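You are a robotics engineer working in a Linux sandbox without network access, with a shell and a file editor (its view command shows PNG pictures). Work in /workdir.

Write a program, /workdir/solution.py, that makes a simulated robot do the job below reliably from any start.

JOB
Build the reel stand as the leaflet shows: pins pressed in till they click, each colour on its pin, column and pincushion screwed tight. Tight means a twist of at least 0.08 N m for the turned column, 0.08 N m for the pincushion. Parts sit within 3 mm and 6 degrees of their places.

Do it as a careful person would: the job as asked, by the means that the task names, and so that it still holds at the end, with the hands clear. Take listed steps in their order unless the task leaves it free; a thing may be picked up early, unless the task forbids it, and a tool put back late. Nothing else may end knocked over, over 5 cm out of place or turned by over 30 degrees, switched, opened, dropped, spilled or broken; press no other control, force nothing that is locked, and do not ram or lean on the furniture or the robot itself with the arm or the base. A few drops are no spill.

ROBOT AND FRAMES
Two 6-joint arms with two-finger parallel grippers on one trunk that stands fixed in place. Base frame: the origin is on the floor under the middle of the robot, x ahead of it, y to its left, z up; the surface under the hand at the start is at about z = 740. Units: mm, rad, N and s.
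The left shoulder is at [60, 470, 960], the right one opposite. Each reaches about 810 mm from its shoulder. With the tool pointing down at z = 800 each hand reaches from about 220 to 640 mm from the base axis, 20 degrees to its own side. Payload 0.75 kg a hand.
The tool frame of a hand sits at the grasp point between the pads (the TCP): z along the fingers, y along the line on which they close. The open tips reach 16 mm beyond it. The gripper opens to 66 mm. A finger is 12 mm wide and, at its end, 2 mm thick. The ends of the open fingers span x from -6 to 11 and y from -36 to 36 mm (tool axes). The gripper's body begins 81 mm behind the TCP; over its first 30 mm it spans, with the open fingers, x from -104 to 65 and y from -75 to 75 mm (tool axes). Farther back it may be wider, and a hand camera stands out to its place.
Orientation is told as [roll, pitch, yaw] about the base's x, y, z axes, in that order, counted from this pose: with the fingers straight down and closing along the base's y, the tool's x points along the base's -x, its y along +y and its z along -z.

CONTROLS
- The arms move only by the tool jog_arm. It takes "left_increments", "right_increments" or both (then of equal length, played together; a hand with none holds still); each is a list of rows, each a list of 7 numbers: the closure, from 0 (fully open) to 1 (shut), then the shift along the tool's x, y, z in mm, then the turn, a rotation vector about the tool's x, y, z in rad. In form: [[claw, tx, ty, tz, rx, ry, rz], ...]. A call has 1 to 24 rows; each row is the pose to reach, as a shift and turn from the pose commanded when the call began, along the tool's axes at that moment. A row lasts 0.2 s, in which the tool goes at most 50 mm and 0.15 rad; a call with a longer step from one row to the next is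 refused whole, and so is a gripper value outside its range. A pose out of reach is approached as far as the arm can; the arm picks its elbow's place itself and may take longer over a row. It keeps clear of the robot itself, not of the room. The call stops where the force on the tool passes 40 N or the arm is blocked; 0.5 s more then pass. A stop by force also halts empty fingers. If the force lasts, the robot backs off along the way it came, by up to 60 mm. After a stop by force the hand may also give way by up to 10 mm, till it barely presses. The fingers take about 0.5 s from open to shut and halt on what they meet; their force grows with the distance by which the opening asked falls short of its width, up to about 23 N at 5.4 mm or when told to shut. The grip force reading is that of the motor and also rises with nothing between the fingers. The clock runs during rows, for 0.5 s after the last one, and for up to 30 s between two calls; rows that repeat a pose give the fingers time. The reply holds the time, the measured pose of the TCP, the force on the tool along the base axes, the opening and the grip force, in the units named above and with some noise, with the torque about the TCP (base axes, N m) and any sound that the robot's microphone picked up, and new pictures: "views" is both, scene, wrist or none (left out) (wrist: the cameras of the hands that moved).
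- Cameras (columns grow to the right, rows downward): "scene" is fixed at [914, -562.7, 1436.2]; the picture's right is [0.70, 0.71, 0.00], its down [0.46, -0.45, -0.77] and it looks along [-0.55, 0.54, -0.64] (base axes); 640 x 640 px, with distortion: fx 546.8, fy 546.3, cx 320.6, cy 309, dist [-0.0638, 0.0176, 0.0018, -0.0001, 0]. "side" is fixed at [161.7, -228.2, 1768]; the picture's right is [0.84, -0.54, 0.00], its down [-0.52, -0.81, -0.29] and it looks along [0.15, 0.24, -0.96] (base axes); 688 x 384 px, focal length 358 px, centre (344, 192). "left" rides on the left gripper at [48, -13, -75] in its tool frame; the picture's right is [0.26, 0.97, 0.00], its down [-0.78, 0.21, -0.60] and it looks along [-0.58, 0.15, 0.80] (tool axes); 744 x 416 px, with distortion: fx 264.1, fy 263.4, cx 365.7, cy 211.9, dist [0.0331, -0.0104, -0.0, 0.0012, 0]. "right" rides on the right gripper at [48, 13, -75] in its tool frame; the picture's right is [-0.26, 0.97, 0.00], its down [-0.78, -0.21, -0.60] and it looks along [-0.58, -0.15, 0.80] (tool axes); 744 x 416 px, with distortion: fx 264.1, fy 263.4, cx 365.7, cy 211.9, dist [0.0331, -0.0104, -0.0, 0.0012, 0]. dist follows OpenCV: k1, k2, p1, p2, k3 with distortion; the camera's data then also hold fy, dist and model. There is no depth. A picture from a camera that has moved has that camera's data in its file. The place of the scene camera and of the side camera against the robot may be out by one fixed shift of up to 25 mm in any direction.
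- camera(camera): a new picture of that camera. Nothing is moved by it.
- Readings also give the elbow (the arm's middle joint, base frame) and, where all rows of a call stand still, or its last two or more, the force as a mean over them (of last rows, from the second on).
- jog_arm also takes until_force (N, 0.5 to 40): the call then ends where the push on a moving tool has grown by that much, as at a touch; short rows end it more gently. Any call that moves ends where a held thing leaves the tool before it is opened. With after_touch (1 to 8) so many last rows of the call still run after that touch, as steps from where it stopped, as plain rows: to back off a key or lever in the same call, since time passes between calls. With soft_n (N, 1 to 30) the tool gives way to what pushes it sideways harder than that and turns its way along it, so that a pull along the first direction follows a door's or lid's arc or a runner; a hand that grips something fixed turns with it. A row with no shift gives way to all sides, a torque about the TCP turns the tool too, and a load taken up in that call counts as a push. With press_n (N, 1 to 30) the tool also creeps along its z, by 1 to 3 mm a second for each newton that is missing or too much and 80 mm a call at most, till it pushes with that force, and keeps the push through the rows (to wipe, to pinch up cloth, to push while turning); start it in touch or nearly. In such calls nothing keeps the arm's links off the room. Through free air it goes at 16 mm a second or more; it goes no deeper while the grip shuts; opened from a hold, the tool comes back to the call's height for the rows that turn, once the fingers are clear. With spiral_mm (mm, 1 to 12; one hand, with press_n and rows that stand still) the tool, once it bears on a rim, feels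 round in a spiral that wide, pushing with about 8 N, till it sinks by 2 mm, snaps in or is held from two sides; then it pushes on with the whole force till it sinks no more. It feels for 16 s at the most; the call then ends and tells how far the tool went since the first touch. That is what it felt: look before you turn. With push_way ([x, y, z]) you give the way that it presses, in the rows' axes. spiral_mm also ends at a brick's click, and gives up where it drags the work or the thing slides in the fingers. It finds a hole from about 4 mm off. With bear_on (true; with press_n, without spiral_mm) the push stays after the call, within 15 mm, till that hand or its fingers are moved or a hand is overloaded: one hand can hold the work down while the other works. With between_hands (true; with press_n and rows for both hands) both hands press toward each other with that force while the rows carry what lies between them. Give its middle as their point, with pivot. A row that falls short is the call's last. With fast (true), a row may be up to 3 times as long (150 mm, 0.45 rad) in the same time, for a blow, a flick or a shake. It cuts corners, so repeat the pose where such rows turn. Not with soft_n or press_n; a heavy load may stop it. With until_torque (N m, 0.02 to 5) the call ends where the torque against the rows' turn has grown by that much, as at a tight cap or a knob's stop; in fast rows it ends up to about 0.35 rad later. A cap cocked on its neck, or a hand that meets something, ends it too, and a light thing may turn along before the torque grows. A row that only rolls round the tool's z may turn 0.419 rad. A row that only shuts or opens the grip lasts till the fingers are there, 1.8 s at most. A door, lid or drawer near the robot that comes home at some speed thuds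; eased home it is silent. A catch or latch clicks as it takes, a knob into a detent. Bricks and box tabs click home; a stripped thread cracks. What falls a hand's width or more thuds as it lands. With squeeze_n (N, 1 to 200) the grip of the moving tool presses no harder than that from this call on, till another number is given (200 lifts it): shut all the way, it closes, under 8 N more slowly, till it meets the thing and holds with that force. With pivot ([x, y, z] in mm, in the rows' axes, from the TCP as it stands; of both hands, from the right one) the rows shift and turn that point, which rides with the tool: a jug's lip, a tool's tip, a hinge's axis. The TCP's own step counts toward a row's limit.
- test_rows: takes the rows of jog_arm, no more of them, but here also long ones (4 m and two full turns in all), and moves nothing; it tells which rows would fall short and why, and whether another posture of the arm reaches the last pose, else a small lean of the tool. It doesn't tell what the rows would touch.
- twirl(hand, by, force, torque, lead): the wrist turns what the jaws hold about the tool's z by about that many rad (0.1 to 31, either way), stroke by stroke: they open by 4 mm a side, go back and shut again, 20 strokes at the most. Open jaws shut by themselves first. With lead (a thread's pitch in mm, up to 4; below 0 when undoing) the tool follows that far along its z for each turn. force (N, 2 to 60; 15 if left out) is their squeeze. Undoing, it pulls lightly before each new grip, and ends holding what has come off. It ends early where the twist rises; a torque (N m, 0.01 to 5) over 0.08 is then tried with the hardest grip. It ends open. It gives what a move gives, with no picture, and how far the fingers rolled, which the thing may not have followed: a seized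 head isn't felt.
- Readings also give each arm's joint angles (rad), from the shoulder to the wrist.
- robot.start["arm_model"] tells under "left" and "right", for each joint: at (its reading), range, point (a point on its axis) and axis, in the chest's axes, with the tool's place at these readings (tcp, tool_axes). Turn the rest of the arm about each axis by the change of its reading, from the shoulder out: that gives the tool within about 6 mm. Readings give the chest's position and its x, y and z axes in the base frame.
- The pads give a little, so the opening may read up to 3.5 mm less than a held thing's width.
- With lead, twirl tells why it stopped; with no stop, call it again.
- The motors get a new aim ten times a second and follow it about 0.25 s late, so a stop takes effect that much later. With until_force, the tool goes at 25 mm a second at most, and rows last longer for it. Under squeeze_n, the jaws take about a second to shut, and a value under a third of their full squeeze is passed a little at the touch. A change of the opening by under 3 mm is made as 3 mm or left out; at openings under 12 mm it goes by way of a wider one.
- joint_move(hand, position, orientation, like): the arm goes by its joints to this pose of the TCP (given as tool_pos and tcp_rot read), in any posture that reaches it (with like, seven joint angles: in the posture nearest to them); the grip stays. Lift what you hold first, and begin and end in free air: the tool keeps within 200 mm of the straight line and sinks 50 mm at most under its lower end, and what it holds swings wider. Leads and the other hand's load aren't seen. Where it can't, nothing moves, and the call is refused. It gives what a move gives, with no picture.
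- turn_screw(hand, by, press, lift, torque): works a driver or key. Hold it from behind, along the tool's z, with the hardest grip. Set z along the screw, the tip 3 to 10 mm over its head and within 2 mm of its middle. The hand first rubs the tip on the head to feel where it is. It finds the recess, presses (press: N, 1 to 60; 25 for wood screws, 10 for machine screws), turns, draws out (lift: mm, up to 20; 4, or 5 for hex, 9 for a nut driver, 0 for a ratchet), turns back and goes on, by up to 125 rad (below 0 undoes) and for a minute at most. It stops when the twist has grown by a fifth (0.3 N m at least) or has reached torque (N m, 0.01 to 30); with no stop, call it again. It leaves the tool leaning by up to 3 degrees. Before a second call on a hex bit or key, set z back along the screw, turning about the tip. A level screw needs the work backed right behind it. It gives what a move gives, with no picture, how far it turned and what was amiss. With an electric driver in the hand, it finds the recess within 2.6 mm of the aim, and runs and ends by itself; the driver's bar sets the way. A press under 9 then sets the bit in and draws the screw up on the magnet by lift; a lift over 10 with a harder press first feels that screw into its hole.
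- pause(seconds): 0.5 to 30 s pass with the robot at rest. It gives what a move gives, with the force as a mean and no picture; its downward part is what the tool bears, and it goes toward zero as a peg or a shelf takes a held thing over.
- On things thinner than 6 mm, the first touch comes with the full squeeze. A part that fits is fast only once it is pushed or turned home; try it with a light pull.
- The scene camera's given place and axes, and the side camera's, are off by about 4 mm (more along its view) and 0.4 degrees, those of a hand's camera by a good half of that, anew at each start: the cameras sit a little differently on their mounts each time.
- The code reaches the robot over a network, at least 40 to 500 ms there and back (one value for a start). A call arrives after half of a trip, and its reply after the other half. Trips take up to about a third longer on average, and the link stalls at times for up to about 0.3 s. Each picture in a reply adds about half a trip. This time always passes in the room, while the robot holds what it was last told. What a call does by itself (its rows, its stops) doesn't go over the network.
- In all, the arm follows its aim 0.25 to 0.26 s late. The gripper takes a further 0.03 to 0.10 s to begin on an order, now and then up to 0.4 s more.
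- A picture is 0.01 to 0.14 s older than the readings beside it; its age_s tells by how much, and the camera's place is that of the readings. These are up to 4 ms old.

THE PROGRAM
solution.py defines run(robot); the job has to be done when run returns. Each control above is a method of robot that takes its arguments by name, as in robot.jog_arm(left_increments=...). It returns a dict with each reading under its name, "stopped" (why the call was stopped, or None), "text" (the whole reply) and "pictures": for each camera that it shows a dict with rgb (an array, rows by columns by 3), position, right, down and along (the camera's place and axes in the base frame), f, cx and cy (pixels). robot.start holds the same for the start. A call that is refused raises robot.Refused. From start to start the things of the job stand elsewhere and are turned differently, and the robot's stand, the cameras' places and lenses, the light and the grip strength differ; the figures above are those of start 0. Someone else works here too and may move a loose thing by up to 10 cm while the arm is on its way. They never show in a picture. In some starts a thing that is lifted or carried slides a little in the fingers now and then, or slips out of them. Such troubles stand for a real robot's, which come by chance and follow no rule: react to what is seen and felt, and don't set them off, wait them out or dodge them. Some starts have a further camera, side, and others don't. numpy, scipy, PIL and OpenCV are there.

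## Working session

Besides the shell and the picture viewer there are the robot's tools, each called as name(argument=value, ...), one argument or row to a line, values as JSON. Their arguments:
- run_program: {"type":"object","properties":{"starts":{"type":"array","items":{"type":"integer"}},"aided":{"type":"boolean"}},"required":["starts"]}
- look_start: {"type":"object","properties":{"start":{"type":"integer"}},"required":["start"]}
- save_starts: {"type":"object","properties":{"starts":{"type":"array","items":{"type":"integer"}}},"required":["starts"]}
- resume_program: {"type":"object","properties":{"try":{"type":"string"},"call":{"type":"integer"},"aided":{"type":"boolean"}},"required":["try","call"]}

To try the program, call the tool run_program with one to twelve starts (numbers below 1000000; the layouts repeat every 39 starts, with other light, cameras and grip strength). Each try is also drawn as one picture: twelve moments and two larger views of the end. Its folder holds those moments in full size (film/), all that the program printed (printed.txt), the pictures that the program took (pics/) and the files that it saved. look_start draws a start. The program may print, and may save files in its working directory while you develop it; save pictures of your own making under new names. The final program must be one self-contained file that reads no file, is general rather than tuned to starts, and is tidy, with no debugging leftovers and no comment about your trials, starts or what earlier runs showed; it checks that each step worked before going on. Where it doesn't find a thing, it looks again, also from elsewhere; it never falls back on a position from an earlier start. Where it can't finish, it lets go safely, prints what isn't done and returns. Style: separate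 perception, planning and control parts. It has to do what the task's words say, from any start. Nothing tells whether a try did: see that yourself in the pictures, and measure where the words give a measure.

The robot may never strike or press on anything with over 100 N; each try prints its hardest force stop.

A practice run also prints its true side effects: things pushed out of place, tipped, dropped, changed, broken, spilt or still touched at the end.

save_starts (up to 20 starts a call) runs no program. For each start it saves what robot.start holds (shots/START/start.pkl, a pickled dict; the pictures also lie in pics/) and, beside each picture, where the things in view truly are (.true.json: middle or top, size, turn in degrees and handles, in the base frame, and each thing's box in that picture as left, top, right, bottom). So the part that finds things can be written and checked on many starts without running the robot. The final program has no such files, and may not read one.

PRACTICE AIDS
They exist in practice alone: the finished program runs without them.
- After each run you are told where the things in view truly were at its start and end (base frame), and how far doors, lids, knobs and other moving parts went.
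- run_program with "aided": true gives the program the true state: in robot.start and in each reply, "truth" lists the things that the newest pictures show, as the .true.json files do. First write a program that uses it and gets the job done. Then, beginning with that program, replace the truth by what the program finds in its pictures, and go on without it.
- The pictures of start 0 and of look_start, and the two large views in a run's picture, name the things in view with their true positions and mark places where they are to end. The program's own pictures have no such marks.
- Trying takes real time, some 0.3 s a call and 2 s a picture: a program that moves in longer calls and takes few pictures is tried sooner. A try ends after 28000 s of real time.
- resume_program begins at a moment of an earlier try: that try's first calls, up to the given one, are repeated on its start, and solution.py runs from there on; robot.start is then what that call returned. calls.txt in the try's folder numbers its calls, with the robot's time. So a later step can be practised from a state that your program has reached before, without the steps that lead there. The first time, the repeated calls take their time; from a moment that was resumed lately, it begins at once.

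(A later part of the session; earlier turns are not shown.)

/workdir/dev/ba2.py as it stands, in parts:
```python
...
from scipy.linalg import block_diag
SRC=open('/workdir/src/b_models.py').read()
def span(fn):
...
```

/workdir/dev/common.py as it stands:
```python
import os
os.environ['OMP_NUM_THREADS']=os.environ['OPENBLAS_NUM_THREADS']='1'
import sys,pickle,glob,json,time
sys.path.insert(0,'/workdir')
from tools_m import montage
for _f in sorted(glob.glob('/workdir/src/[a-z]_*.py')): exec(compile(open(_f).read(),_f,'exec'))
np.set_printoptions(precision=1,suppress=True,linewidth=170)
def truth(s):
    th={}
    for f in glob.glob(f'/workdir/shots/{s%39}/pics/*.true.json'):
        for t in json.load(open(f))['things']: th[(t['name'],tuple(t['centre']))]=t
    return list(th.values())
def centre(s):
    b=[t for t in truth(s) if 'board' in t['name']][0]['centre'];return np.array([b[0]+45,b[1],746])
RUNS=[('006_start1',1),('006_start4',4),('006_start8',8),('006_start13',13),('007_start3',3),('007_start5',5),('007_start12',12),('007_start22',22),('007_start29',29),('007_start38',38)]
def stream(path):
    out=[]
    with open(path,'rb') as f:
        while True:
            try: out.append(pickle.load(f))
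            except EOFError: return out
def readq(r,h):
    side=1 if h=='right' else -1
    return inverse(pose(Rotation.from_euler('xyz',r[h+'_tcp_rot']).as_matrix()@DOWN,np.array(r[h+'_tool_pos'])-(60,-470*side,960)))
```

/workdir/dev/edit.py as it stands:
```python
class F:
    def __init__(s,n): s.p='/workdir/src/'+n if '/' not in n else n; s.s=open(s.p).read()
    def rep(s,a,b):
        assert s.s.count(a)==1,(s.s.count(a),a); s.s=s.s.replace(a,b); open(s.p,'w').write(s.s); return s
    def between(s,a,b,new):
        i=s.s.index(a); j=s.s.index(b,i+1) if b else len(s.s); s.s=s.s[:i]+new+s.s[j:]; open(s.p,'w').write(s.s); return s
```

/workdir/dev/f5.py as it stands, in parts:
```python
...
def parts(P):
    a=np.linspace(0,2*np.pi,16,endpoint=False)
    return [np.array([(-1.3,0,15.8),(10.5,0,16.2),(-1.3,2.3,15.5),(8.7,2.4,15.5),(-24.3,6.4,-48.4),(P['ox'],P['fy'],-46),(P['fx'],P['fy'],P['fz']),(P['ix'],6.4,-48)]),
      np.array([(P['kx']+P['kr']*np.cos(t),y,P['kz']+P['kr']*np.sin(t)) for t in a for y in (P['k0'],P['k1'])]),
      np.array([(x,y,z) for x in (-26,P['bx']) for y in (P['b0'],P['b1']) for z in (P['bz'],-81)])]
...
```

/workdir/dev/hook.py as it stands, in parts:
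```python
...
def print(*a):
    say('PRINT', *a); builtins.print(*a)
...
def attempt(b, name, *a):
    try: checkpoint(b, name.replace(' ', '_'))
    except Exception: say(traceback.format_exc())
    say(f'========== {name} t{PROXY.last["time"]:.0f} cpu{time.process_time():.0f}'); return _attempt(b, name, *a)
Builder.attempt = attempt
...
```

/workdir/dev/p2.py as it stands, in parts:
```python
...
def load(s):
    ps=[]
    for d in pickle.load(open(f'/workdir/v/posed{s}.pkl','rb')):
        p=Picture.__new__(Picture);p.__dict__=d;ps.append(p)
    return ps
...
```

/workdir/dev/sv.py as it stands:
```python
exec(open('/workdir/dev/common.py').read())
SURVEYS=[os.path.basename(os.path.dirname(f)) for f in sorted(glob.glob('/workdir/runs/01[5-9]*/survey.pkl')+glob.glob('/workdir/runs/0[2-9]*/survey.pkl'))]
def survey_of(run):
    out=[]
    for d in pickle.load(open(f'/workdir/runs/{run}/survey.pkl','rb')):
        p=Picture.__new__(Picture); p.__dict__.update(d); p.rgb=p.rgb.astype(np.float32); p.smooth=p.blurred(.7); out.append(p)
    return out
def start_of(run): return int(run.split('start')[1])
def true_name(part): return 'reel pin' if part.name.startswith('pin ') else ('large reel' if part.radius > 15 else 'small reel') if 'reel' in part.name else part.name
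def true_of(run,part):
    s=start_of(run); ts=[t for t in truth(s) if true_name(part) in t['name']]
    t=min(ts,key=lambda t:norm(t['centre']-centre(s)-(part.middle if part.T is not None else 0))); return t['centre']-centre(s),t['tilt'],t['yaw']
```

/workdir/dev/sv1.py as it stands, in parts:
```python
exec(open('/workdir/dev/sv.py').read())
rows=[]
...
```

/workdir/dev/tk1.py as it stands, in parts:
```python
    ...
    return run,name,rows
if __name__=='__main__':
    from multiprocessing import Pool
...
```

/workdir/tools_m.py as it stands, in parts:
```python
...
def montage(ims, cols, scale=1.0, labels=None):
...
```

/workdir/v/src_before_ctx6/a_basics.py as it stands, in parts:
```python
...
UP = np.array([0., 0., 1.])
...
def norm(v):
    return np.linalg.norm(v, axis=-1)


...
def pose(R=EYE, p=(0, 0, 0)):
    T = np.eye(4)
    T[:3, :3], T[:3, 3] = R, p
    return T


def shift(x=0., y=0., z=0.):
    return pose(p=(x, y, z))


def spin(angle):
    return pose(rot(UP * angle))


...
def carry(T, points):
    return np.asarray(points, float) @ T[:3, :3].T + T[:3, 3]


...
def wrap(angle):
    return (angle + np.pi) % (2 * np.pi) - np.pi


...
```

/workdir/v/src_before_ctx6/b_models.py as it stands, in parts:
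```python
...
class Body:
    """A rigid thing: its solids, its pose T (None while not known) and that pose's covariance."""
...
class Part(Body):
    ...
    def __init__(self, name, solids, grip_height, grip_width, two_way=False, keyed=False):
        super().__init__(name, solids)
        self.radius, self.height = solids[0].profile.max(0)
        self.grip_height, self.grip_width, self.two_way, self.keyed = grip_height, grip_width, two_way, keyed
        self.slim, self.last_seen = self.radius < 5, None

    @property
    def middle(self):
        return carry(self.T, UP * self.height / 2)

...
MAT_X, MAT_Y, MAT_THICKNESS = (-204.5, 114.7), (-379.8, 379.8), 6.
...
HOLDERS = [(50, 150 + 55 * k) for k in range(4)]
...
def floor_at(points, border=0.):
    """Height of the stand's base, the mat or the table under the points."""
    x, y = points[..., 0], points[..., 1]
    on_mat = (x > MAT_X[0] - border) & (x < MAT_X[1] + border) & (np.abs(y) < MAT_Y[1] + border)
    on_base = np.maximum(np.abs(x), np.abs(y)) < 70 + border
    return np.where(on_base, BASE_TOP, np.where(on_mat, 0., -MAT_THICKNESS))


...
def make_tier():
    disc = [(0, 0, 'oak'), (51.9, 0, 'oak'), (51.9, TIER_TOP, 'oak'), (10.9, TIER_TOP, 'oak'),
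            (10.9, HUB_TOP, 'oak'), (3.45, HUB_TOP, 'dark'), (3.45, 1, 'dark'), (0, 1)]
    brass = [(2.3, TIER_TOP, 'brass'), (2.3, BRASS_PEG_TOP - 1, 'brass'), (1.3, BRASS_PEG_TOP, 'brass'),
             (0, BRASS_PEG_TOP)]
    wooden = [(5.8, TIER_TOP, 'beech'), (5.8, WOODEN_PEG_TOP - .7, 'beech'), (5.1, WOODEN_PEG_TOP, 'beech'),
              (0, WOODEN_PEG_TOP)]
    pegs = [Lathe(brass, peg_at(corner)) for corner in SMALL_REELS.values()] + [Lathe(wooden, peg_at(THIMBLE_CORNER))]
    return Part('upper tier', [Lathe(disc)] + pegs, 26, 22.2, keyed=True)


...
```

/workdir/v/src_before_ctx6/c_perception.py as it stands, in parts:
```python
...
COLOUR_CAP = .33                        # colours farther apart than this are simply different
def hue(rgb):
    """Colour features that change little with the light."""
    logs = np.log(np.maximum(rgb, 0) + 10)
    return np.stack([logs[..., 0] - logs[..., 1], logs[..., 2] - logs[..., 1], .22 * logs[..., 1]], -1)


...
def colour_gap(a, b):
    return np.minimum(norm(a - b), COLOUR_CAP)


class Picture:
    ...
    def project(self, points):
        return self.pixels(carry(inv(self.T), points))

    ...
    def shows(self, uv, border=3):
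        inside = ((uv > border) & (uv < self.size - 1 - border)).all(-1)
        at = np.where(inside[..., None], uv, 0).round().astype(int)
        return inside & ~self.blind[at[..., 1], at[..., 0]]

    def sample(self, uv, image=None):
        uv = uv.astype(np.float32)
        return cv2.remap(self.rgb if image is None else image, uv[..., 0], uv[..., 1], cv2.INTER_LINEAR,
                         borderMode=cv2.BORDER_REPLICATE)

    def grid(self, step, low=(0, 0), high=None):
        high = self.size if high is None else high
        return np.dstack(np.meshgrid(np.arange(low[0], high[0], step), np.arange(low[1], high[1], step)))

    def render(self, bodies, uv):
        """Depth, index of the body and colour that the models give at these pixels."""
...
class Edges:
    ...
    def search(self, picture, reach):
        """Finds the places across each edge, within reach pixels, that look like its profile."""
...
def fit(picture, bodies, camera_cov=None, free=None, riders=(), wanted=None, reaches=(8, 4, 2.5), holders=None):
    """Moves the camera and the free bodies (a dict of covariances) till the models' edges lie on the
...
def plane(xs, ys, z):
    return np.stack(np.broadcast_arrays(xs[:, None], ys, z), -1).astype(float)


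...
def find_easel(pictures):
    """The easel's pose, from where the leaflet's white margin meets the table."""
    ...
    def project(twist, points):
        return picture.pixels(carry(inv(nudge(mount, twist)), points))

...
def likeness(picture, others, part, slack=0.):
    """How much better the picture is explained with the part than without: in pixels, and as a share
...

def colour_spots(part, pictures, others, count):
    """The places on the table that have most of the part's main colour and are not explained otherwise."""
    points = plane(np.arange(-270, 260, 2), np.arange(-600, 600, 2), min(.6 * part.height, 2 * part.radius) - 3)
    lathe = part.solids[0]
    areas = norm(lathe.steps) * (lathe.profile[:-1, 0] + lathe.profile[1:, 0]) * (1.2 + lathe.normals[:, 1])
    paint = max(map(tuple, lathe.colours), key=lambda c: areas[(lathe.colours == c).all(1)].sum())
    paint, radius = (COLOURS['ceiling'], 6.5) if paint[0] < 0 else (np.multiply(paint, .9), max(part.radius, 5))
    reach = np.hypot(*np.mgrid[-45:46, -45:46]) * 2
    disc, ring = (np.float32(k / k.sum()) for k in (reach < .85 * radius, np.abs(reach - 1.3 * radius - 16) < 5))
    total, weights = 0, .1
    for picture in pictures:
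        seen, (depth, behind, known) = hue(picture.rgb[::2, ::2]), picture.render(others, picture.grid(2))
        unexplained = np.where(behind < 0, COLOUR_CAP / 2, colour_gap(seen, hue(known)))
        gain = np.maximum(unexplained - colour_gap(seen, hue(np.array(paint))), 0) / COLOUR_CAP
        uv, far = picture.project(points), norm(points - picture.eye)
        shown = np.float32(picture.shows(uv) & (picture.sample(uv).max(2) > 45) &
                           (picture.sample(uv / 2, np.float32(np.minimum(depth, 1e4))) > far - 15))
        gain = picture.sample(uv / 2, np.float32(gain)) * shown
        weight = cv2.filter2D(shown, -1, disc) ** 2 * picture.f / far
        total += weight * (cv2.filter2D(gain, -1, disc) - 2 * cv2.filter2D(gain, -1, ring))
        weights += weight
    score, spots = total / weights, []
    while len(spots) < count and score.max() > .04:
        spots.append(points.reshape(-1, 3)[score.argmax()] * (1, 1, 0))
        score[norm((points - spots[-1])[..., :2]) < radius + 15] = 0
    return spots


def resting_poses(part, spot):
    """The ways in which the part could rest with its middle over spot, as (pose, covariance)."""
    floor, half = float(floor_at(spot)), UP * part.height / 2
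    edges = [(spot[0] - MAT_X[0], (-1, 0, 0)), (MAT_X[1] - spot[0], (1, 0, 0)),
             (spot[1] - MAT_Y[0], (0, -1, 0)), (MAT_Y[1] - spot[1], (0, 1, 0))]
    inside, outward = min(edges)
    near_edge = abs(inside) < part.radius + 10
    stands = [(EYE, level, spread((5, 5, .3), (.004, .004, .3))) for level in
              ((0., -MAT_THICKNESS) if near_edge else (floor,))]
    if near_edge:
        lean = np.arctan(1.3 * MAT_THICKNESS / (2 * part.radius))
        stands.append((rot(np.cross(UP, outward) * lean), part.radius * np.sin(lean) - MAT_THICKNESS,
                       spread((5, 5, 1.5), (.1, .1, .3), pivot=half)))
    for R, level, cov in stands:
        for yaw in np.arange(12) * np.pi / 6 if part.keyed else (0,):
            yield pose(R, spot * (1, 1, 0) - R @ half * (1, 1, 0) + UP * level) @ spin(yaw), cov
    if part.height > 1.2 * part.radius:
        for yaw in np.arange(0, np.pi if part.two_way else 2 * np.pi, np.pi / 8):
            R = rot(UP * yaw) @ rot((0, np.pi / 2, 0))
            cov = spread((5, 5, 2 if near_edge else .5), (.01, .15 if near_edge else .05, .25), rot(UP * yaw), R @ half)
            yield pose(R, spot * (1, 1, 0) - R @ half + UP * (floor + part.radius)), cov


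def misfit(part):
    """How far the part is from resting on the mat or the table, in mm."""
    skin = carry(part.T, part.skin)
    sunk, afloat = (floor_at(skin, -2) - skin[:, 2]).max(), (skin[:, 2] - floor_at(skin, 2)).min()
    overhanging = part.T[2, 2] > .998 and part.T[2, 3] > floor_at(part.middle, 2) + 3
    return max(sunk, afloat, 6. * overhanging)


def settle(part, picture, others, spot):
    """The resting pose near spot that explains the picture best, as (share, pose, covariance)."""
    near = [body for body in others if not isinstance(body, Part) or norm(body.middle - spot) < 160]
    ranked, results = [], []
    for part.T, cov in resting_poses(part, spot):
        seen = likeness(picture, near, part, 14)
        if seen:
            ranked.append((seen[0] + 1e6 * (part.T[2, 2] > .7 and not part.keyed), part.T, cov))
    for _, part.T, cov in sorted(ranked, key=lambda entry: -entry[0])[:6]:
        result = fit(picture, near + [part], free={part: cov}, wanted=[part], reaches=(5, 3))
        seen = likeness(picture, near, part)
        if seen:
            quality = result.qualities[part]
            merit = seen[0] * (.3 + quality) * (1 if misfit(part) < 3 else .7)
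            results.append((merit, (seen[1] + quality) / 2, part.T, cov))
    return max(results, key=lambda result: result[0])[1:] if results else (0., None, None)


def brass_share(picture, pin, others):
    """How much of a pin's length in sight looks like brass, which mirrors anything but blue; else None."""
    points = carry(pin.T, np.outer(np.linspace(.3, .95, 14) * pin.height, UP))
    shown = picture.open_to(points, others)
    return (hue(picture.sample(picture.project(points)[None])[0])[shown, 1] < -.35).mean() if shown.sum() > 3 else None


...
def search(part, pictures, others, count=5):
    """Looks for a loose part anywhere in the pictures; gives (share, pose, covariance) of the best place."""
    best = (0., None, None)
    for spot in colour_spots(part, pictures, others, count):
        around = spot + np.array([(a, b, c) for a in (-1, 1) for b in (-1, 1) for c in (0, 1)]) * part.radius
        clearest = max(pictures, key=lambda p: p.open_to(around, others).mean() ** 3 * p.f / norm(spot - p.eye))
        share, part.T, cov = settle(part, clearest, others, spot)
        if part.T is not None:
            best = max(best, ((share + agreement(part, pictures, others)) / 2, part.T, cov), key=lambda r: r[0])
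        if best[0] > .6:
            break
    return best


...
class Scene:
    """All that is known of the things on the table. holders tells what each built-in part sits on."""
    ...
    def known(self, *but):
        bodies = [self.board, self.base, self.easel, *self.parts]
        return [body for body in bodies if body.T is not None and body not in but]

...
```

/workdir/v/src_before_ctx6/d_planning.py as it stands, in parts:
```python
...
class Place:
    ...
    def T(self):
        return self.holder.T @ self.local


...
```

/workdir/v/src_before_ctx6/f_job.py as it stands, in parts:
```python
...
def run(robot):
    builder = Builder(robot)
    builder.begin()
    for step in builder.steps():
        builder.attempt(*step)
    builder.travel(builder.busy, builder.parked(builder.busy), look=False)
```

View /workdir/v/a.png

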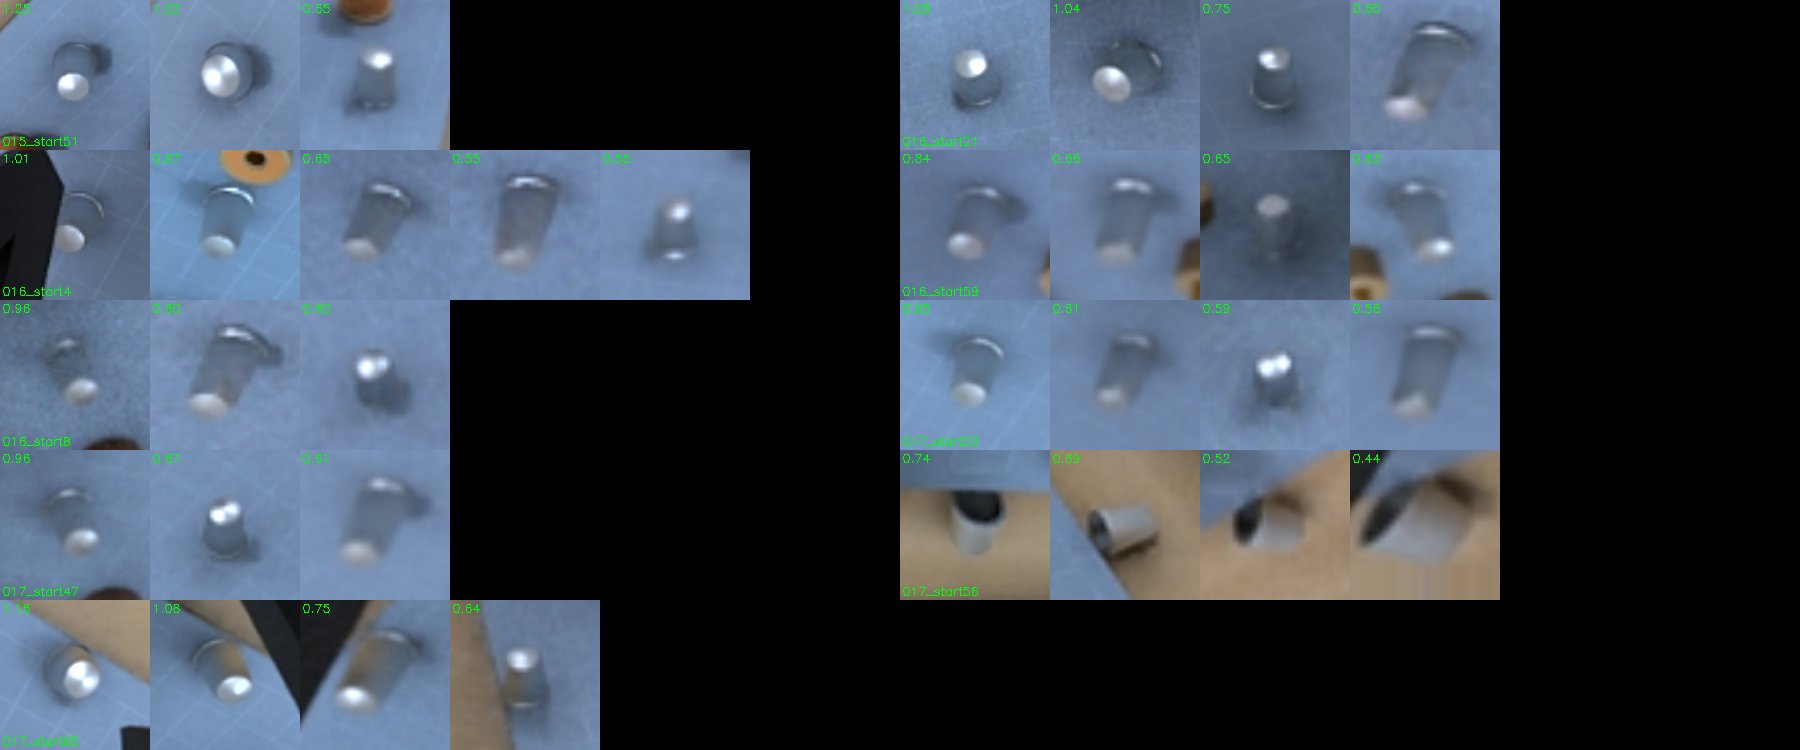

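```bash
cd /workdir && python - <<'E'
exec(open('dev/edit.py').read())
f=F('c_perception.py')
f.rep('''        for yaw in np.arange(12) * np.pi / 6 if part.keyed else (0,):
            yield pose(R, spot * (1, 1, 0) - R @ half * (1, 1, 0) + UP * level) @ spin(yaw), cov
''','''        yield pose(R, spot * (1, 1, 0) - R @ half * (1, 1, 0) + UP * level), cov
''')
f.between('def settle(','def brass_share','''def find_turn(picture, part, others):
    """Turns a keyed part about its axis to where the picture shows its pegs."""
    bare, scores = Body(part.name, part.solids[:1], part.T), 0
    turns = np.array([part.T @ spin(angle) for angle in np.radians(np.arange(0, 360, 2))])
    for peg in part.solids[1:]:
        axis = peg.at + np.outer(np.linspace(peg.profile[0, 1] + 3, peg.profile[-1, 1] - 1, 8), UP)
        points = axis @ turns[:, :3, :3].transpose(0, 2, 1) + turns[:, None, :3, 3]
        uv = picture.project(points)
        depth, _, behind = picture.render(others + [bare], uv)
        seen, shown = hue(picture.sample(uv)), picture.shows(uv) & (depth > norm(points - picture.eye) - 2)
        scores += ((colour_gap(seen, hue(behind)) - colour_gap(seen, hue(.85 * peg.colours[0]))) * shown).sum(1)
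    part.T = turns[scores.argmax()]


def settle(part, picture, others, spot):
    """The resting pose near spot that explains the picture best, as (share, pose, covariance)."""
    near = [body for body in others if not isinstance(body, Part) or norm(body.middle - spot) < 160]
    ranked, results = [], []
    for part.T, cov in resting_poses(part, spot):
        seen = likeness(picture, near, part, 14)
        if seen:
            ranked.append((seen[0] + 1e6 * (part.T[2, 2] > .7), part.T, cov))
    for _, part.T, cov in sorted(ranked, key=lambda entry: -entry[0])[:6]:
        if part.keyed:
            fit(picture, near + [part], free={part: cov}, wanted=[part], reaches=(12, 6))
            find_turn(picture, part, near)
        result = fit(picture, near + [part], free={part: cov}, wanted=[part], reaches=(5, 3))
        seen = likeness(picture, near, part)
        if seen:
            quality = result.qualities[part]
            merit = seen[0] * (.3 + quality) * (1 if misfit(part) < 3 else .7)
            results.append((merit, (seen[1] + quality) / 2, part.T, cov))
    return max(results, key=lambda result: result[0])[1:] if results else (0., None, None)


''')
E
cat > dev/sv2.py <<'E'
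exec(open('/workdir/dev/sv.py').read())
def seated(sc):
    for pin,at in zip(sc.pins,HOLDERS): pin.T=shift(*at)
def one(run):
    P=survey_of(run); sc=Scene(); sc.easel.T=find_easel(P); seated(sc); o=[]
    for part in sc.parts[4:]:
        t0=time.process_time(); share,T,_=search(part,P,sc.known(part)); part.T=T
        if T is None: o.append(f'{part.name[:6]} NONE'); continue
        c,tilt,yaw=true_of(run,part); e=part.middle-c; tl=np.degrees(np.arccos(min(1,abs(T[2,2]))))
        bad=norm(e)>6 or abs(tl-min(tilt,180-tilt))>12 or share<.3
        s=f'{part.name[:4]} {share:.2f}'
        if part.keyed: dy=np.degrees(wrap(np.arctan2(T[1,0],T[0,0])-np.radians(yaw+90))); s+=f' dy{dy:.0f}'
        if bad: s+=f' BAD{part.middle.round().astype(int)} e{norm(e):.0f} t{tl:.0f}/{tilt}'
        if share<.3 or norm(e)>20: part.T=None
        o.append(s)
    pickle.dump({b.name:b.T for b in sc.known()},open(f'/workdir/v/found_{run}.pkl','wb'))
    return run[1:].replace('_start','/')+' '+' | '.join(o).replace('0.','.')+f' cpu{time.process_time():.0f}'
if __name__=='__main__':
    from multiprocessing import Pool
    with Pool(2,maxtasksperchild=1) as P:
        for r in P.imap(one,[r for r in SURVEYS if len(sys.argv)<2 or any(r.endswith(a) for a in sys.argv[1:])]): print(r,flush=True)
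E
time python dev/sv2.py
```

```text
15/0 uppe .61 dy-0 | pinc .51 | colu .58 | red  .62 | yell .44 | gree .72 | blue .51 | pink .54 | purp .51 | oran .67 | thim .48 BAD[241 336   3] e554 t90/0 cpu16
15/4 uppe .26 dy-155 BAD[-172 -343   19] e1 t0/0 | pinc .46 | colu .64 | red  .63 | yell .63 | gree .70 | blue .55 | pink .59 | purp .53 | oran .68 | thim .28 BAD[-141   50    9] e229 t90/0 cpu15
15/51 uppe .48 dy-1 | pinc .56 | colu .33 BAD[191 -23  56] e180 t0/0 | red  .64 | yell .69 | gree .71 | blue .59 | pink .58 | purp .53 | oran .64 | thim .36 BAD[-254   31    3] e150 t90/0 cpu16
15/64 uppe .73 dy-1 | pinc .53 | colu .67 | red  .59 | yell .74 | gree .74 | blue .55 | pink .59 | purp .56 | oran .66 | thim .14 BAD[ 20 569   3] e583 t90/0 cpu16
16/21 uppe .73 dy-0 | pinc .53 | colu .65 | red  .63 | yell .56 | gree .72 | blue .53 | pink .59 | purp .56 | oran .70 | thim .61 BAD[119 575   3] e776 t90/0 cpu14
16/39 uppe .57 dy-0 | pinc .53 | colu .63 | red  .64 | yell .58 | gree .73 | blue .54 | pink .55 | purp .54 | oran .68 | thim .47 BAD[237 336   3] e553 t90/0 cpu15
16/4 uppe .27 dy-171 BAD[-172 -343   19] e1 t0/0 | pinc .46 | colu .63 | red  .63 | yell .63 | gree .70 | blue .58 | pink .58 | purp .54 | oran .68 | thim .42 BAD[-133   50    9] e226 t90/0 cpu16
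16/47 uppe .65 dy-0 | pinc .53 | colu .61 | red  .63 | yell .62 | gree .72 | blue .57 | pink .58 | purp .54 | oran .67 | thim .00 BAD[163 239   3] e448 t90/0 cpu15
16/59 uppe .70 dy1 | pinc .55 | colu .67 | red  .63 | yell .71 | gree .68 | blue .47 | pink .58 | purp .53 | oran .67 | thim .22 BAD[ 19 555   3] e414 t90/0 cpu15
16/64 uppe .73 dy-1 | pinc .53 | colu .67 | red  .59 | yell .74 | gree .74 | blue .55 | pink .59 | purp .56 | oran .66 | thim .32 BAD[ 226 -263    3] e481 t90/0 cpu15
16/8 uppe .49 dy-0 | pinc .54 | colu .59 | red  .65 | yell .64 | gree .71 | blue .52 | pink .57 | purp .54 | oran .60 | thim .37 BAD[252 431   3] e660 t90/0 cpu15
17/2 uppe .66 dy-0 | pinc .43 | colu .65 | red  .58 | yell .68 | gree .68 | blue .53 | pink .54 | purp .60 BAD[   0 -376    8] e11 t0/0 | oran .62 | thim .24 BAD[-253 -244    3] e199 t90/0 cpu15
17/23 uppe .51 dy-1 | pinc .60 | colu .63 | red  .64 | yell .68 | gree .55 | blue .50 | pink .61 | purp .53 | oran .66 | thim .40 BAD[ 167 -146    5] e233 t0/0 cpu16
17/42 uppe .66 dy-0 | pinc .51 | colu .57 | red  .65 | yell .71 | gree .63 | blue .53 | pink .56 | purp .55 | oran .62 | thim .40 BAD[-252 -513    3] e627 t90/0 cpu15
17/47 uppe .65 dy-0 | pinc .53 | colu .61 | red  .63 | yell .63 | gree .72 | blue .57 | pink .59 | purp .53 | oran .66 | thim .01 BAD[163 239   3] e448 t90/0 cpu15
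17/51 uppe .48 dy-1 | pinc .56 | colu .32 BAD[192 -23  56] e180 t0/0 | red  .64 | yell .69 | gree .71 | blue .59 | pink .58 | purp .53 | oran .64 | thim .36 BAD[-254   30    3] e150 t90/0 cpu17
17/56 uppe .72 dy0 | pinc .44 | colu .61 | red  .64 | yell .72 | gree .71 | blue .58 | pink .54 | purp .52 | oran .62 | thim .40 BAD[-252 -542    3] e542 t90/90 cpu16
17/59 uppe .70 dy1 | pinc .55 | colu .67 | red  .62 | yell .71 | gree .68 | blue .47 | pink .58 | purp .53 | oran .68 | thim .26 BAD[113 461   3] e337 t90/0 cpu16
17/65 uppe .74 dy0 | pinc .51 | colu .57 | red  .62 | yell .70 | gree .72 | blue .55 | pink .63 | purp .51 | oran .69 | thim .34 BAD[243 342   3] e594 t90/0 cpu16
real	2m34.785s
user	4m44.588s
sys	0m8.333s
```

```bash
cd /workdir && cat > dev/sv3.py <<'E'
exec(open('/workdir/dev/sv.py').read())
ims=[]
for run in sys.argv[1:]:
    P=survey_of(run); sc=Scene(); E=find_easel(P); sc.easel.T=E
    for p in P:
        im=np.clip(p.rgb*1.1,0,255).astype(np.uint8)[...,::-1].copy()
        for a,b in sc.easel.solids[0].lines:
            for uv in p.project(carry(E,np.linspace(a,b,60))):
                if p.shows(uv): cv2.circle(im,tuple(uv.astype(int)),1,(0,0,255),-1)
        ims.append(cv2.resize(im,(558,312) if im.shape[1]>700 else (558,558))[-312:] if im.shape[1]>700 else cv2.resize(im,(558,558))[170:482])
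cv2.imwrite('v/a.png',montage(ims,3,1))
E
python dev/sv3.py 016_start4 017_start51
```

```text
(no output)
```

View /workdir/v/a.png

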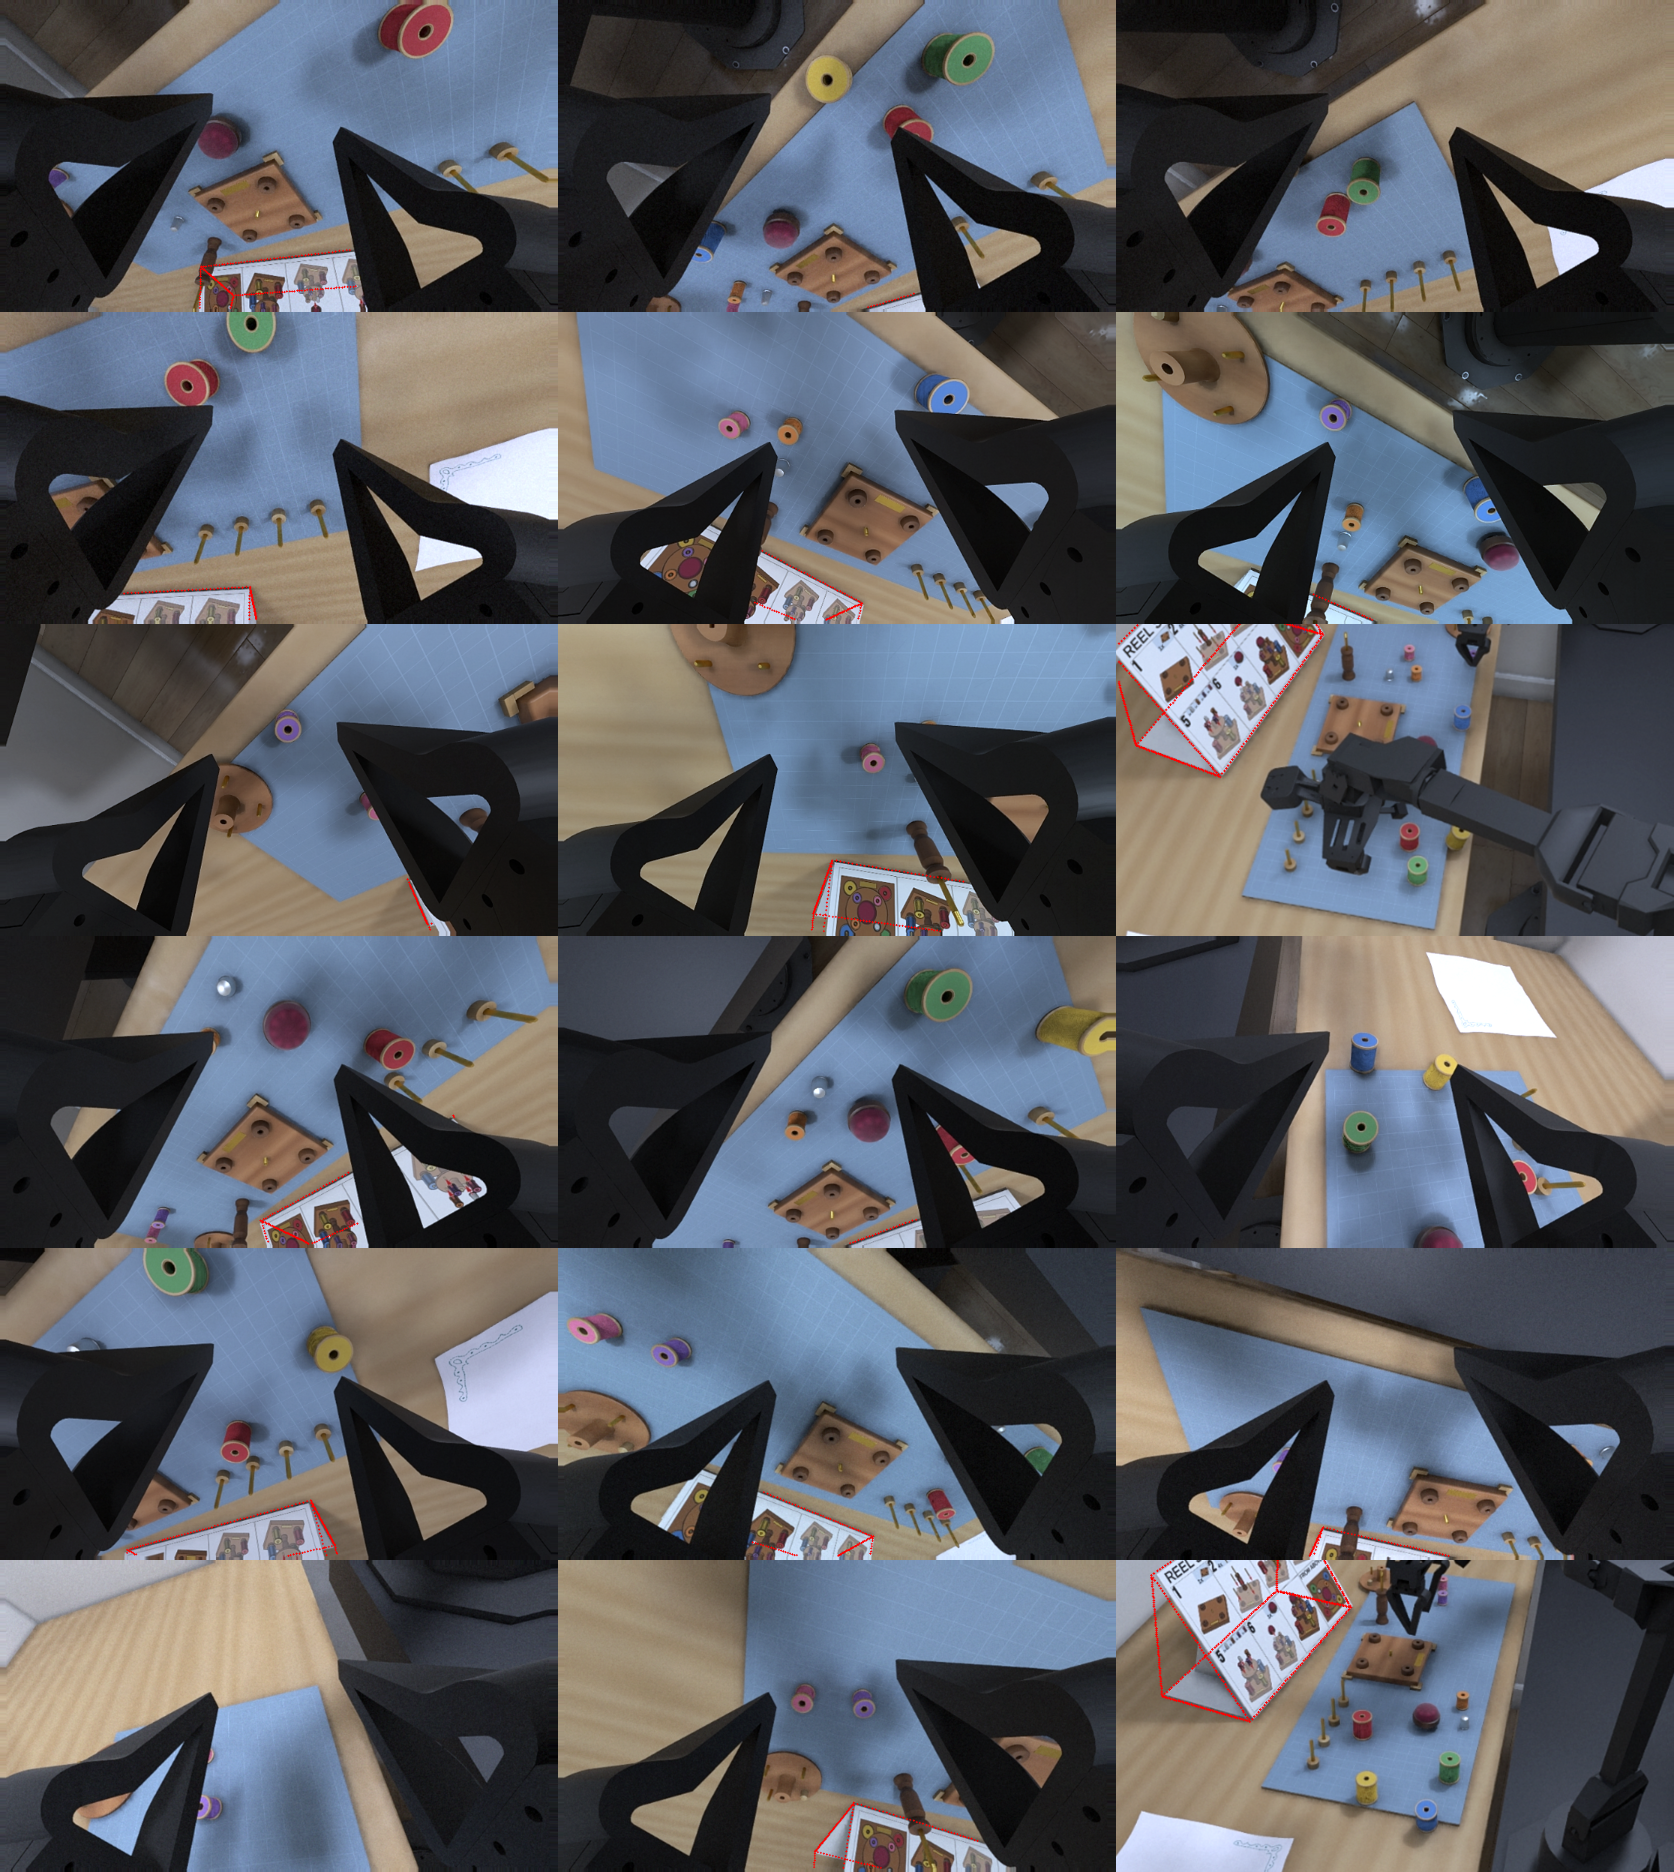

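```bash
cd /workdir && python - <<'E'
exec(open('dev/edit.py').read())
f=F('c_perception.py')
f.between('def colour_spots(','def resting_poses','''def colour_match(part, picture, others):
    """At every other pixel: the models' depth, and how much more it looks like the part than like them."""
    seen, (depth, behind, known) = hue(picture.rgb[::2, ::2]), picture.render(others, picture.grid(2))
    lathe, known = part.solids[0], hue(known)
    areas = norm(lathe.steps) * (lathe.profile[:-1, 0] + lathe.profile[1:, 0]) * (1.2 + lathe.normals[:, 1])
    paint = np.array(max(lathe.colours, key=lambda colour: areas[(lathe.colours == colour).all(1)].sum()))
    if paint[0] < 0:
        paint = np.dstack([0 * seen[..., :2], np.maximum(seen[..., 2], known[..., 2])])
    else:
        paint = hue(.9 * paint)
    unexplained = np.where(behind < 0, COLOUR_CAP / 2, colour_gap(seen, known))
    return np.float32(np.minimum(depth, 1e4)), np.float32(np.maximum(unexplained - colour_gap(seen, paint), 0))


def colour_spots(part, pictures, others, count):
    """The places on the table that stand out by the part's main colour, as (score, spot), the best first."""
    small = part.radius < 10 and not part.slim
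    heights = (part.height - 1, part.radius + 3) if small else (min(.6 * part.height, 2 * part.radius),)
    radius, floor = 6. if small else max(part.radius, 5), plane(np.arange(-270, 260, 2), np.arange(-600, 600, 2), 0)
    floor[..., 2] = np.minimum(floor_at(floor), 0)
    x, y = np.mgrid[-45:46, -45:46] * 2
    ring = np.abs(np.hypot(x, y) - 1.3 * radius - 16) < 5
    disc, *sides = (np.float32(k / k.sum()) for k in [np.hypot(x, y) < .85 * radius] +
                    [ring & (a * x + b * y > 0) & (a * x > -b * y) for a, b in ((1, 0), (-1, 0), (0, 1), (0, -1))])
    total, weights = np.zeros((2, len(heights)) + floor.shape[:2])
    for picture in pictures:
        depth, match = colour_match(part, picture, others)
        for i, height in enumerate(heights):
            uv, far = picture.project(floor + UP * height), norm(floor + UP * height - picture.eye)
            shown = picture.shows(uv) & (picture.sample(uv).max(2) > 45) & (picture.sample(uv / 2, depth) > far - 15)
            gain = picture.sample(uv / 2, match) * shown / COLOUR_CAP
            weight = cv2.filter2D(np.float32(shown), -1, disc) ** 2 * picture.f / far
            around = np.max([cv2.filter2D(gain, -1, side) for side in sides], axis=0)
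            total[i] += weight * (cv2.filter2D(gain, -1, disc) - 2 * around)
            weights[i] += weight
    off_mat = np.maximum(np.maximum(MAT_X[0] - floor[..., 0], floor[..., 0] - MAT_X[1]), abs(floor[..., 1]) - MAT_Y[1])
    score, spots = (total / (weights + .6)).max(0) * np.interp(off_mat, (35, 70), (1, .5)), []
    while len(spots) < count and score.max() > .04:
        spots.append((score.max(), floor.reshape(-1, 3)[score.argmax()] * (1, 1, 0)))
        score[norm((floor - spots[-1][1])[..., :2]) < radius + 15] = 0
    return spots


''')
f.rep("[ring & (a * x + b * y > 0) & (a * x > -b * y) for a, b","[ring & (a * x + b * y > np.abs(b * x + a * y)) for a, b")
f.rep("    for spot in colour_spots(part, pictures, others, count):","    for _, spot in colour_spots(part, pictures, others, count):")
E
cat > dev/sv4.py <<'E'
exec(open('/workdir/dev/sv.py').read())
def one(run):
    P=survey_of(run); sc=Scene(); found=pickle.load(open(f'/workdir/v/found_{run}.pkl','rb')); o=[]
    sc.easel.T=found['easel']
    for part in sc.parts:
        if not part.slim and any(w in part.name for w in sys.argv[1].split(',')):
            part.T=found.get(part.name); c=true_of(run,part)[0]; part.T=None
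            sp=colour_spots(part,P,sc.known(part),6); good=[s for s,p in sp if norm((p-c)[:2])<16+part.radius/3]; bad=[(s,p) for s,p in sp if norm((p-c)[:2])>=16+part.radius/3]
            o.append(f"{part.name[:4]} {good[0] if good else 0:.2f}/"+(f"{bad[0][0]:.2f}"+(f"{bad[0][1][:2].astype(int)}" if not good or bad[0][0]>.6*good[0] else '') if bad else '-'))
        part.T=found.get(part.name)
        if part.T is None and part.name in('column','upper tier'):
            c,t,y=true_of(run,part); part.T=shift(*c-UP*part.height/2)@spin(np.radians(y+90))
    return run[1:].replace('_start','/')+' '+' | '.join(o).replace('0.','.')+f' cpu{time.process_time():.0f}'
if __name__=='__main__':
    from multiprocessing import Pool
    with Pool(2,maxtasksperchild=1) as P:
        for r in P.imap(one,[r for r in SURVEYS if r not in('015_start4','015_start51','015_start64','016_start47','016_start59')]): print(r,flush=True)
E
time python dev/sv4.py e,c
```

```text
15/0 uppe .35/.06 | pinc .51/.08 | colu .00/.13[-170 -140] | red  .37/.08 | yell .21/.12 | gree .20/- | blue .37/- | pink .28/- | purp .38/- | oran .40/- | thim .12/.18[-168   82] cpu12
16/21 uppe .48/.06 | pinc .52/.13 | colu .08/.13[190  56] | red  .25/.06 | yell .22/.07 | gree .36/- | blue .27/- | pink .33/- | purp .33/- | oran .39/.04 | thim .25/.19[-146   90] cpu12
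16/39 uppe .35/.07 | pinc .51/.09 | colu .00/.14[-170 -138] | red  .41/.08 | yell .27/.09 | gree .36/- | blue .40/- | pink .31/- | purp .37/- | oran .35/.07 | thim .11/.17[-172   70] cpu12
16/4 uppe .37/.05 | pinc .41/.12 | colu .00/.12[ 190 -110] | red  .37/.06 | yell .45/.08 | gree .42/- | blue .29/- | pink .36/- | purp .39/- | oran .36/.07 | thim .00/.17[ 50 150] cpu12
16/64 uppe .62/- | pinc .50/.15 | colu .10/.16[ 192 -116] | red  .34/.05 | yell .30/.05 | gree .20/- | blue .00/.20[-84 216] | pink .42/- | purp .38/- | oran .40/.06 | thim .16/.16[-88 212] cpu12
16/8 uppe .37/.04 | pinc .49/.11 | colu .18/.13[-202 -270] | red  .31/.04 | yell .50/.06 | gree .24/- | blue .11/- | pink .42/- | purp .30/- | oran .58/.07 | thim .14/.19[-140  146] cpu13
17/2 uppe .36/- | pinc .48/.15 | colu .00/.17[ 180 -108] | red  .34/.05 | yell .37/.06 | gree .32/- | blue .36/- | pink .35/- | purp .23/- | oran .31/.06 | thim .11/.21[-150   76] cpu12
17/23 uppe .00/.26[-158 -356] | pinc .55/.09 | colu .08/.18[180  -6] | red  .28/.07 | yell .53/.07 | gree .14/- | blue .24/- | pink .36/- | purp .45/- | oran .38/- | thim .00/.20[-136  168] cpu13
17/42 uppe .52/- | pinc .46/.11 | colu .00/.12[174 -92] | red  .28/.05 | yell .36/.06 | gree .26/- | blue .21/- | pink .34/- | purp .34/- | oran .60/- | thim .10/.16[-140   32] cpu12
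17/47 uppe .39/.06 | pinc .52/.12 | colu .16/.12[-196 -274] | red  .25/.05 | yell .41/.05 | gree .23/- | blue .13/- | pink .41/- | purp .31/- | oran .67/.09 | thim .14/.18[-210   10] cpu12
17/51 uppe .00/.38[  70 -294] | pinc .54/.15 | colu .00/.16[178 -34] | red  .30/.06 | yell .39/.08 | gree .51/- | blue .32/- | pink .37/- | purp .37/- | oran .34/.04 | thim .16/.18[-126  160] cpu12
17/56 uppe .52/.05 | pinc .41/.15 | colu .00/.11[ 18 -90] | red  .33/.06 | yell .31/.06 | gree .37/- | blue .20/- | pink .31/- | purp .37/- | oran .31/.07 | thim .38/.14 cpu12
17/59 uppe .44/.04 | pinc .51/.16 | colu .09/.17[ 174 -142] | red  .37/.06 | yell .42/.06 | gree .46/- | blue .00/.20[-180   10] | pink .42/- | purp .39/- | oran .42/.06 | thim .00/.24[-146   82] cpu12
17/65 uppe .51/- | pinc .52/.16 | colu .00/.17[210 -30] | red  .34/.05 | yell .39/.06 | gree .29/- | blue .36/- | pink .61/- | purp .34/- | oran .43/.05 | thim .40/.21 cpu12
real	1m27.569s
user	2m46.764s
sys	0m5.538s
```

```bash
cd /workdir && python - <<'E'
exec(open('dev/edit.py').read())
f=F('c_perception.py')
f.between('def colour_spots(','def resting_poses','''def colour_spots(part, pictures, others, count):
    """The places on the table that stand out by the part's main colour, as (score, spot), the best first.
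    A shiny part stands out only by what looks upward."""
    standing = [part.height - 1] if part.shiny else np.array([.25, .5, .75]) * min(part.height, 80)
    layers = [standing] + ([[part.radius + 2]] if part.can_lie else [])
    radius, floor = 6. if part.shiny else max(part.radius, 5), plane(np.arange(-270, 260, 2), np.arange(-600, 600, 2), 0)
    floor[..., 2] = np.minimum(floor_at(floor), 0)
    x, y = np.mgrid[-45:46, -45:46] * 2
    ring = np.abs(np.hypot(x, y) - 1.3 * radius - 16) < 5
    rings = [ring & (a * x + b * y > np.abs(b * x + a * y)) for a, b in ((1, 0), (-1, 0), (0, 1), (0, -1))]
    disc, *rings = (np.float32(k / k.sum()) for k in [np.hypot(x, y) < .85 * radius] + (rings if part.shiny else [ring]))
    total, weights = np.zeros((2, len(layers)) + floor.shape[:2])
    for picture in pictures:
        depth, match = colour_match(part, picture, others)
        for i, heights in enumerate(layers):
            gain = shown = 0
            for height in heights:
                uv, far = picture.project(floor + UP * height), norm(floor + UP * height - picture.eye)
                free = picture.shows(uv) & (picture.sample(uv).max(2) > 30) & (picture.sample(uv / 2, depth) > far - 15)
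                share = np.float32(free) / len(heights)
                gain, shown = gain + picture.sample(uv / 2, match) * share / COLOUR_CAP, shown + share
            weight = cv2.filter2D(shown, -1, disc) ** 2 * picture.f / far
            around = np.max([cv2.filter2D(gain, -1, ring) for ring in rings], axis=0)
            total[i] += weight * (cv2.filter2D(gain, -1, disc) - 2 * around)
            weights[i] += weight
    off_mat = np.maximum(np.maximum(MAT_X[0] - floor[..., 0], floor[..., 0] - MAT_X[1]), abs(floor[..., 1]) - MAT_Y[1])
    score, spots = (total / (weights + .6)).max(0) * np.interp(off_mat, (35, 70), (1, .5)), []
    for other in others:
        if isinstance(other, Part):
            score[norm((floor - other.middle)[..., :2]) < other.radius + radius] = 0
    while len(spots) < count and score.max() > .04:
        spots.append((score.max(), floor.reshape(-1, 3)[score.argmax()] * (1, 1, 0)))
        score[norm((floor - spots[-1][1])[..., :2]) < radius + 15] = 0
    return spots


''')
f.rep("    if part.height > 1.2 * part.radius:\n","    if part.can_lie:\n")
F('b_models.py').rep("        self.slim, self.last_seen = self.radius < 5, None\n","""        self.slim, self.can_lie = self.radius < 5, self.height > 2 * self.radius
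        self.shiny, self.last_seen = (solids[0].colours < 0).any(), None
""")
E
time python dev/sv4.py e,c
```

```text
15/0 uppe .37/.05 | pinc .44/.08 | colu .30/.16 | red  .38/.05 | yell .24/.08 | gree .49/.06 | blue .42/- | pink .30/- | purp .41/- | oran .46/.04 | thim .11/.10[-254  -88] cpu19
16/21 uppe .50/.05 | pinc .41/.13 | colu .29/.15 | red  .45/.13 | yell .32/.06 | gree .46/- | blue .47/- | pink .41/.04 | purp .39/- | oran .48/.05 | thim .25/.10 cpu19
16/39 uppe .36/.07 | pinc .45/.08 | colu .29/.15 | red  .41/.05 | yell .28/.06 | gree .58/.09 | blue .43/- | pink .33/- | purp .42/- | oran .42/.07 | thim .10/.12[-254  -88] cpu19
16/4 uppe .37/.07 | pinc .34/.12 | colu .29/.13 | red  .39/- | yell .46/.05 | gree .42/- | blue .36/- | pink .42/- | purp .38/- | oran .46/.07 | thim .00/.15[-186  -28] cpu19
16/64 uppe .61/.05 | pinc .46/.14 | colu .35/.17 | red  .36/- | yell .46/.12 | gree .54/.09 | blue .40/.06 | pink .44/.06 | purp .39/- | oran .53/.06 | thim .16/.18[-88 210] cpu19
16/8 uppe .38/.06 | pinc .40/.11 | colu .31/.16 | red  .33/.09 | yell .49/- | gree .46/.18 | blue .23/.10 | pink .42/- | purp .33/- | oran .57/.06 | thim .14/.14[-198   18] cpu19
17/2 uppe .39/.05 | pinc .39/.16 | colu .31/.15 | red  .33/- | yell .45/- | gree .47/.11 | blue .38/.06 | pink .47/- | purp .40/.11 | oran .36/.11 | thim .11/.08[-20 384] cpu19
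17/23 uppe .27/.09 | pinc .49/.10 | colu .33/.19 | red  .46/.08 | yell .53/.05 | gree .22/.16[-198  400] | blue .43/- | pink .37/- | purp .54/.06 | oran .44/- | thim .00/.10[ -24 -344] cpu19
17/42 uppe .52/.05 | pinc .38/.11 | colu .30/.13 | red  .38/- | yell .40/- | gree .39/- | blue .44/- | pink .44/- | purp .40/- | oran .61/- | thim .10/.13[-254  -86] cpu19
17/47 uppe .41/.07 | pinc .42/.12 | colu .29/.17 | red  .36/.17 | yell .46/.07 | gree .49/.14 | blue .38/.08 | pink .42/- | purp .36/- | oran .67/- | thim .14/.20[-200   20] cpu19
17/51 uppe .36/.06 | pinc .49/.14 | colu .29/.17 | red  .41/- | yell .48/.08 | gree .50/- | blue .34/- | pink .44/- | purp .44/- | oran .37/.12 | thim .15/.11[-160  418] cpu19
17/56 uppe .57/.08 | pinc .36/.13 | colu .28/.14 | red  .39/.07 | yell .45/.09 | gree .48/- | blue .46/.06 | pink .46/.06 | purp .50/- | oran .32/.07 | thim .34/.14 cpu19
17/59 uppe .42/.07 | pinc .45/.14 | colu .40/.16 | red  .40/- | yell .52/.07 | gree .47/- | blue .38/.10 | pink .51/- | purp .44/.07 | oran .44/.05 | thim .00/.11[-178   12] cpu19
17/65 uppe .53/.07 | pinc .42/.15 | colu .30/.17 | red  .41/- | yell .43/.11 | gree .43/.13 | blue .40/- | pink .60/- | purp .36/- | oran .51/.04 | thim .41/.10 cpu19
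real	2m14.622s
user	4m18.737s
sys	0m7.470s
```

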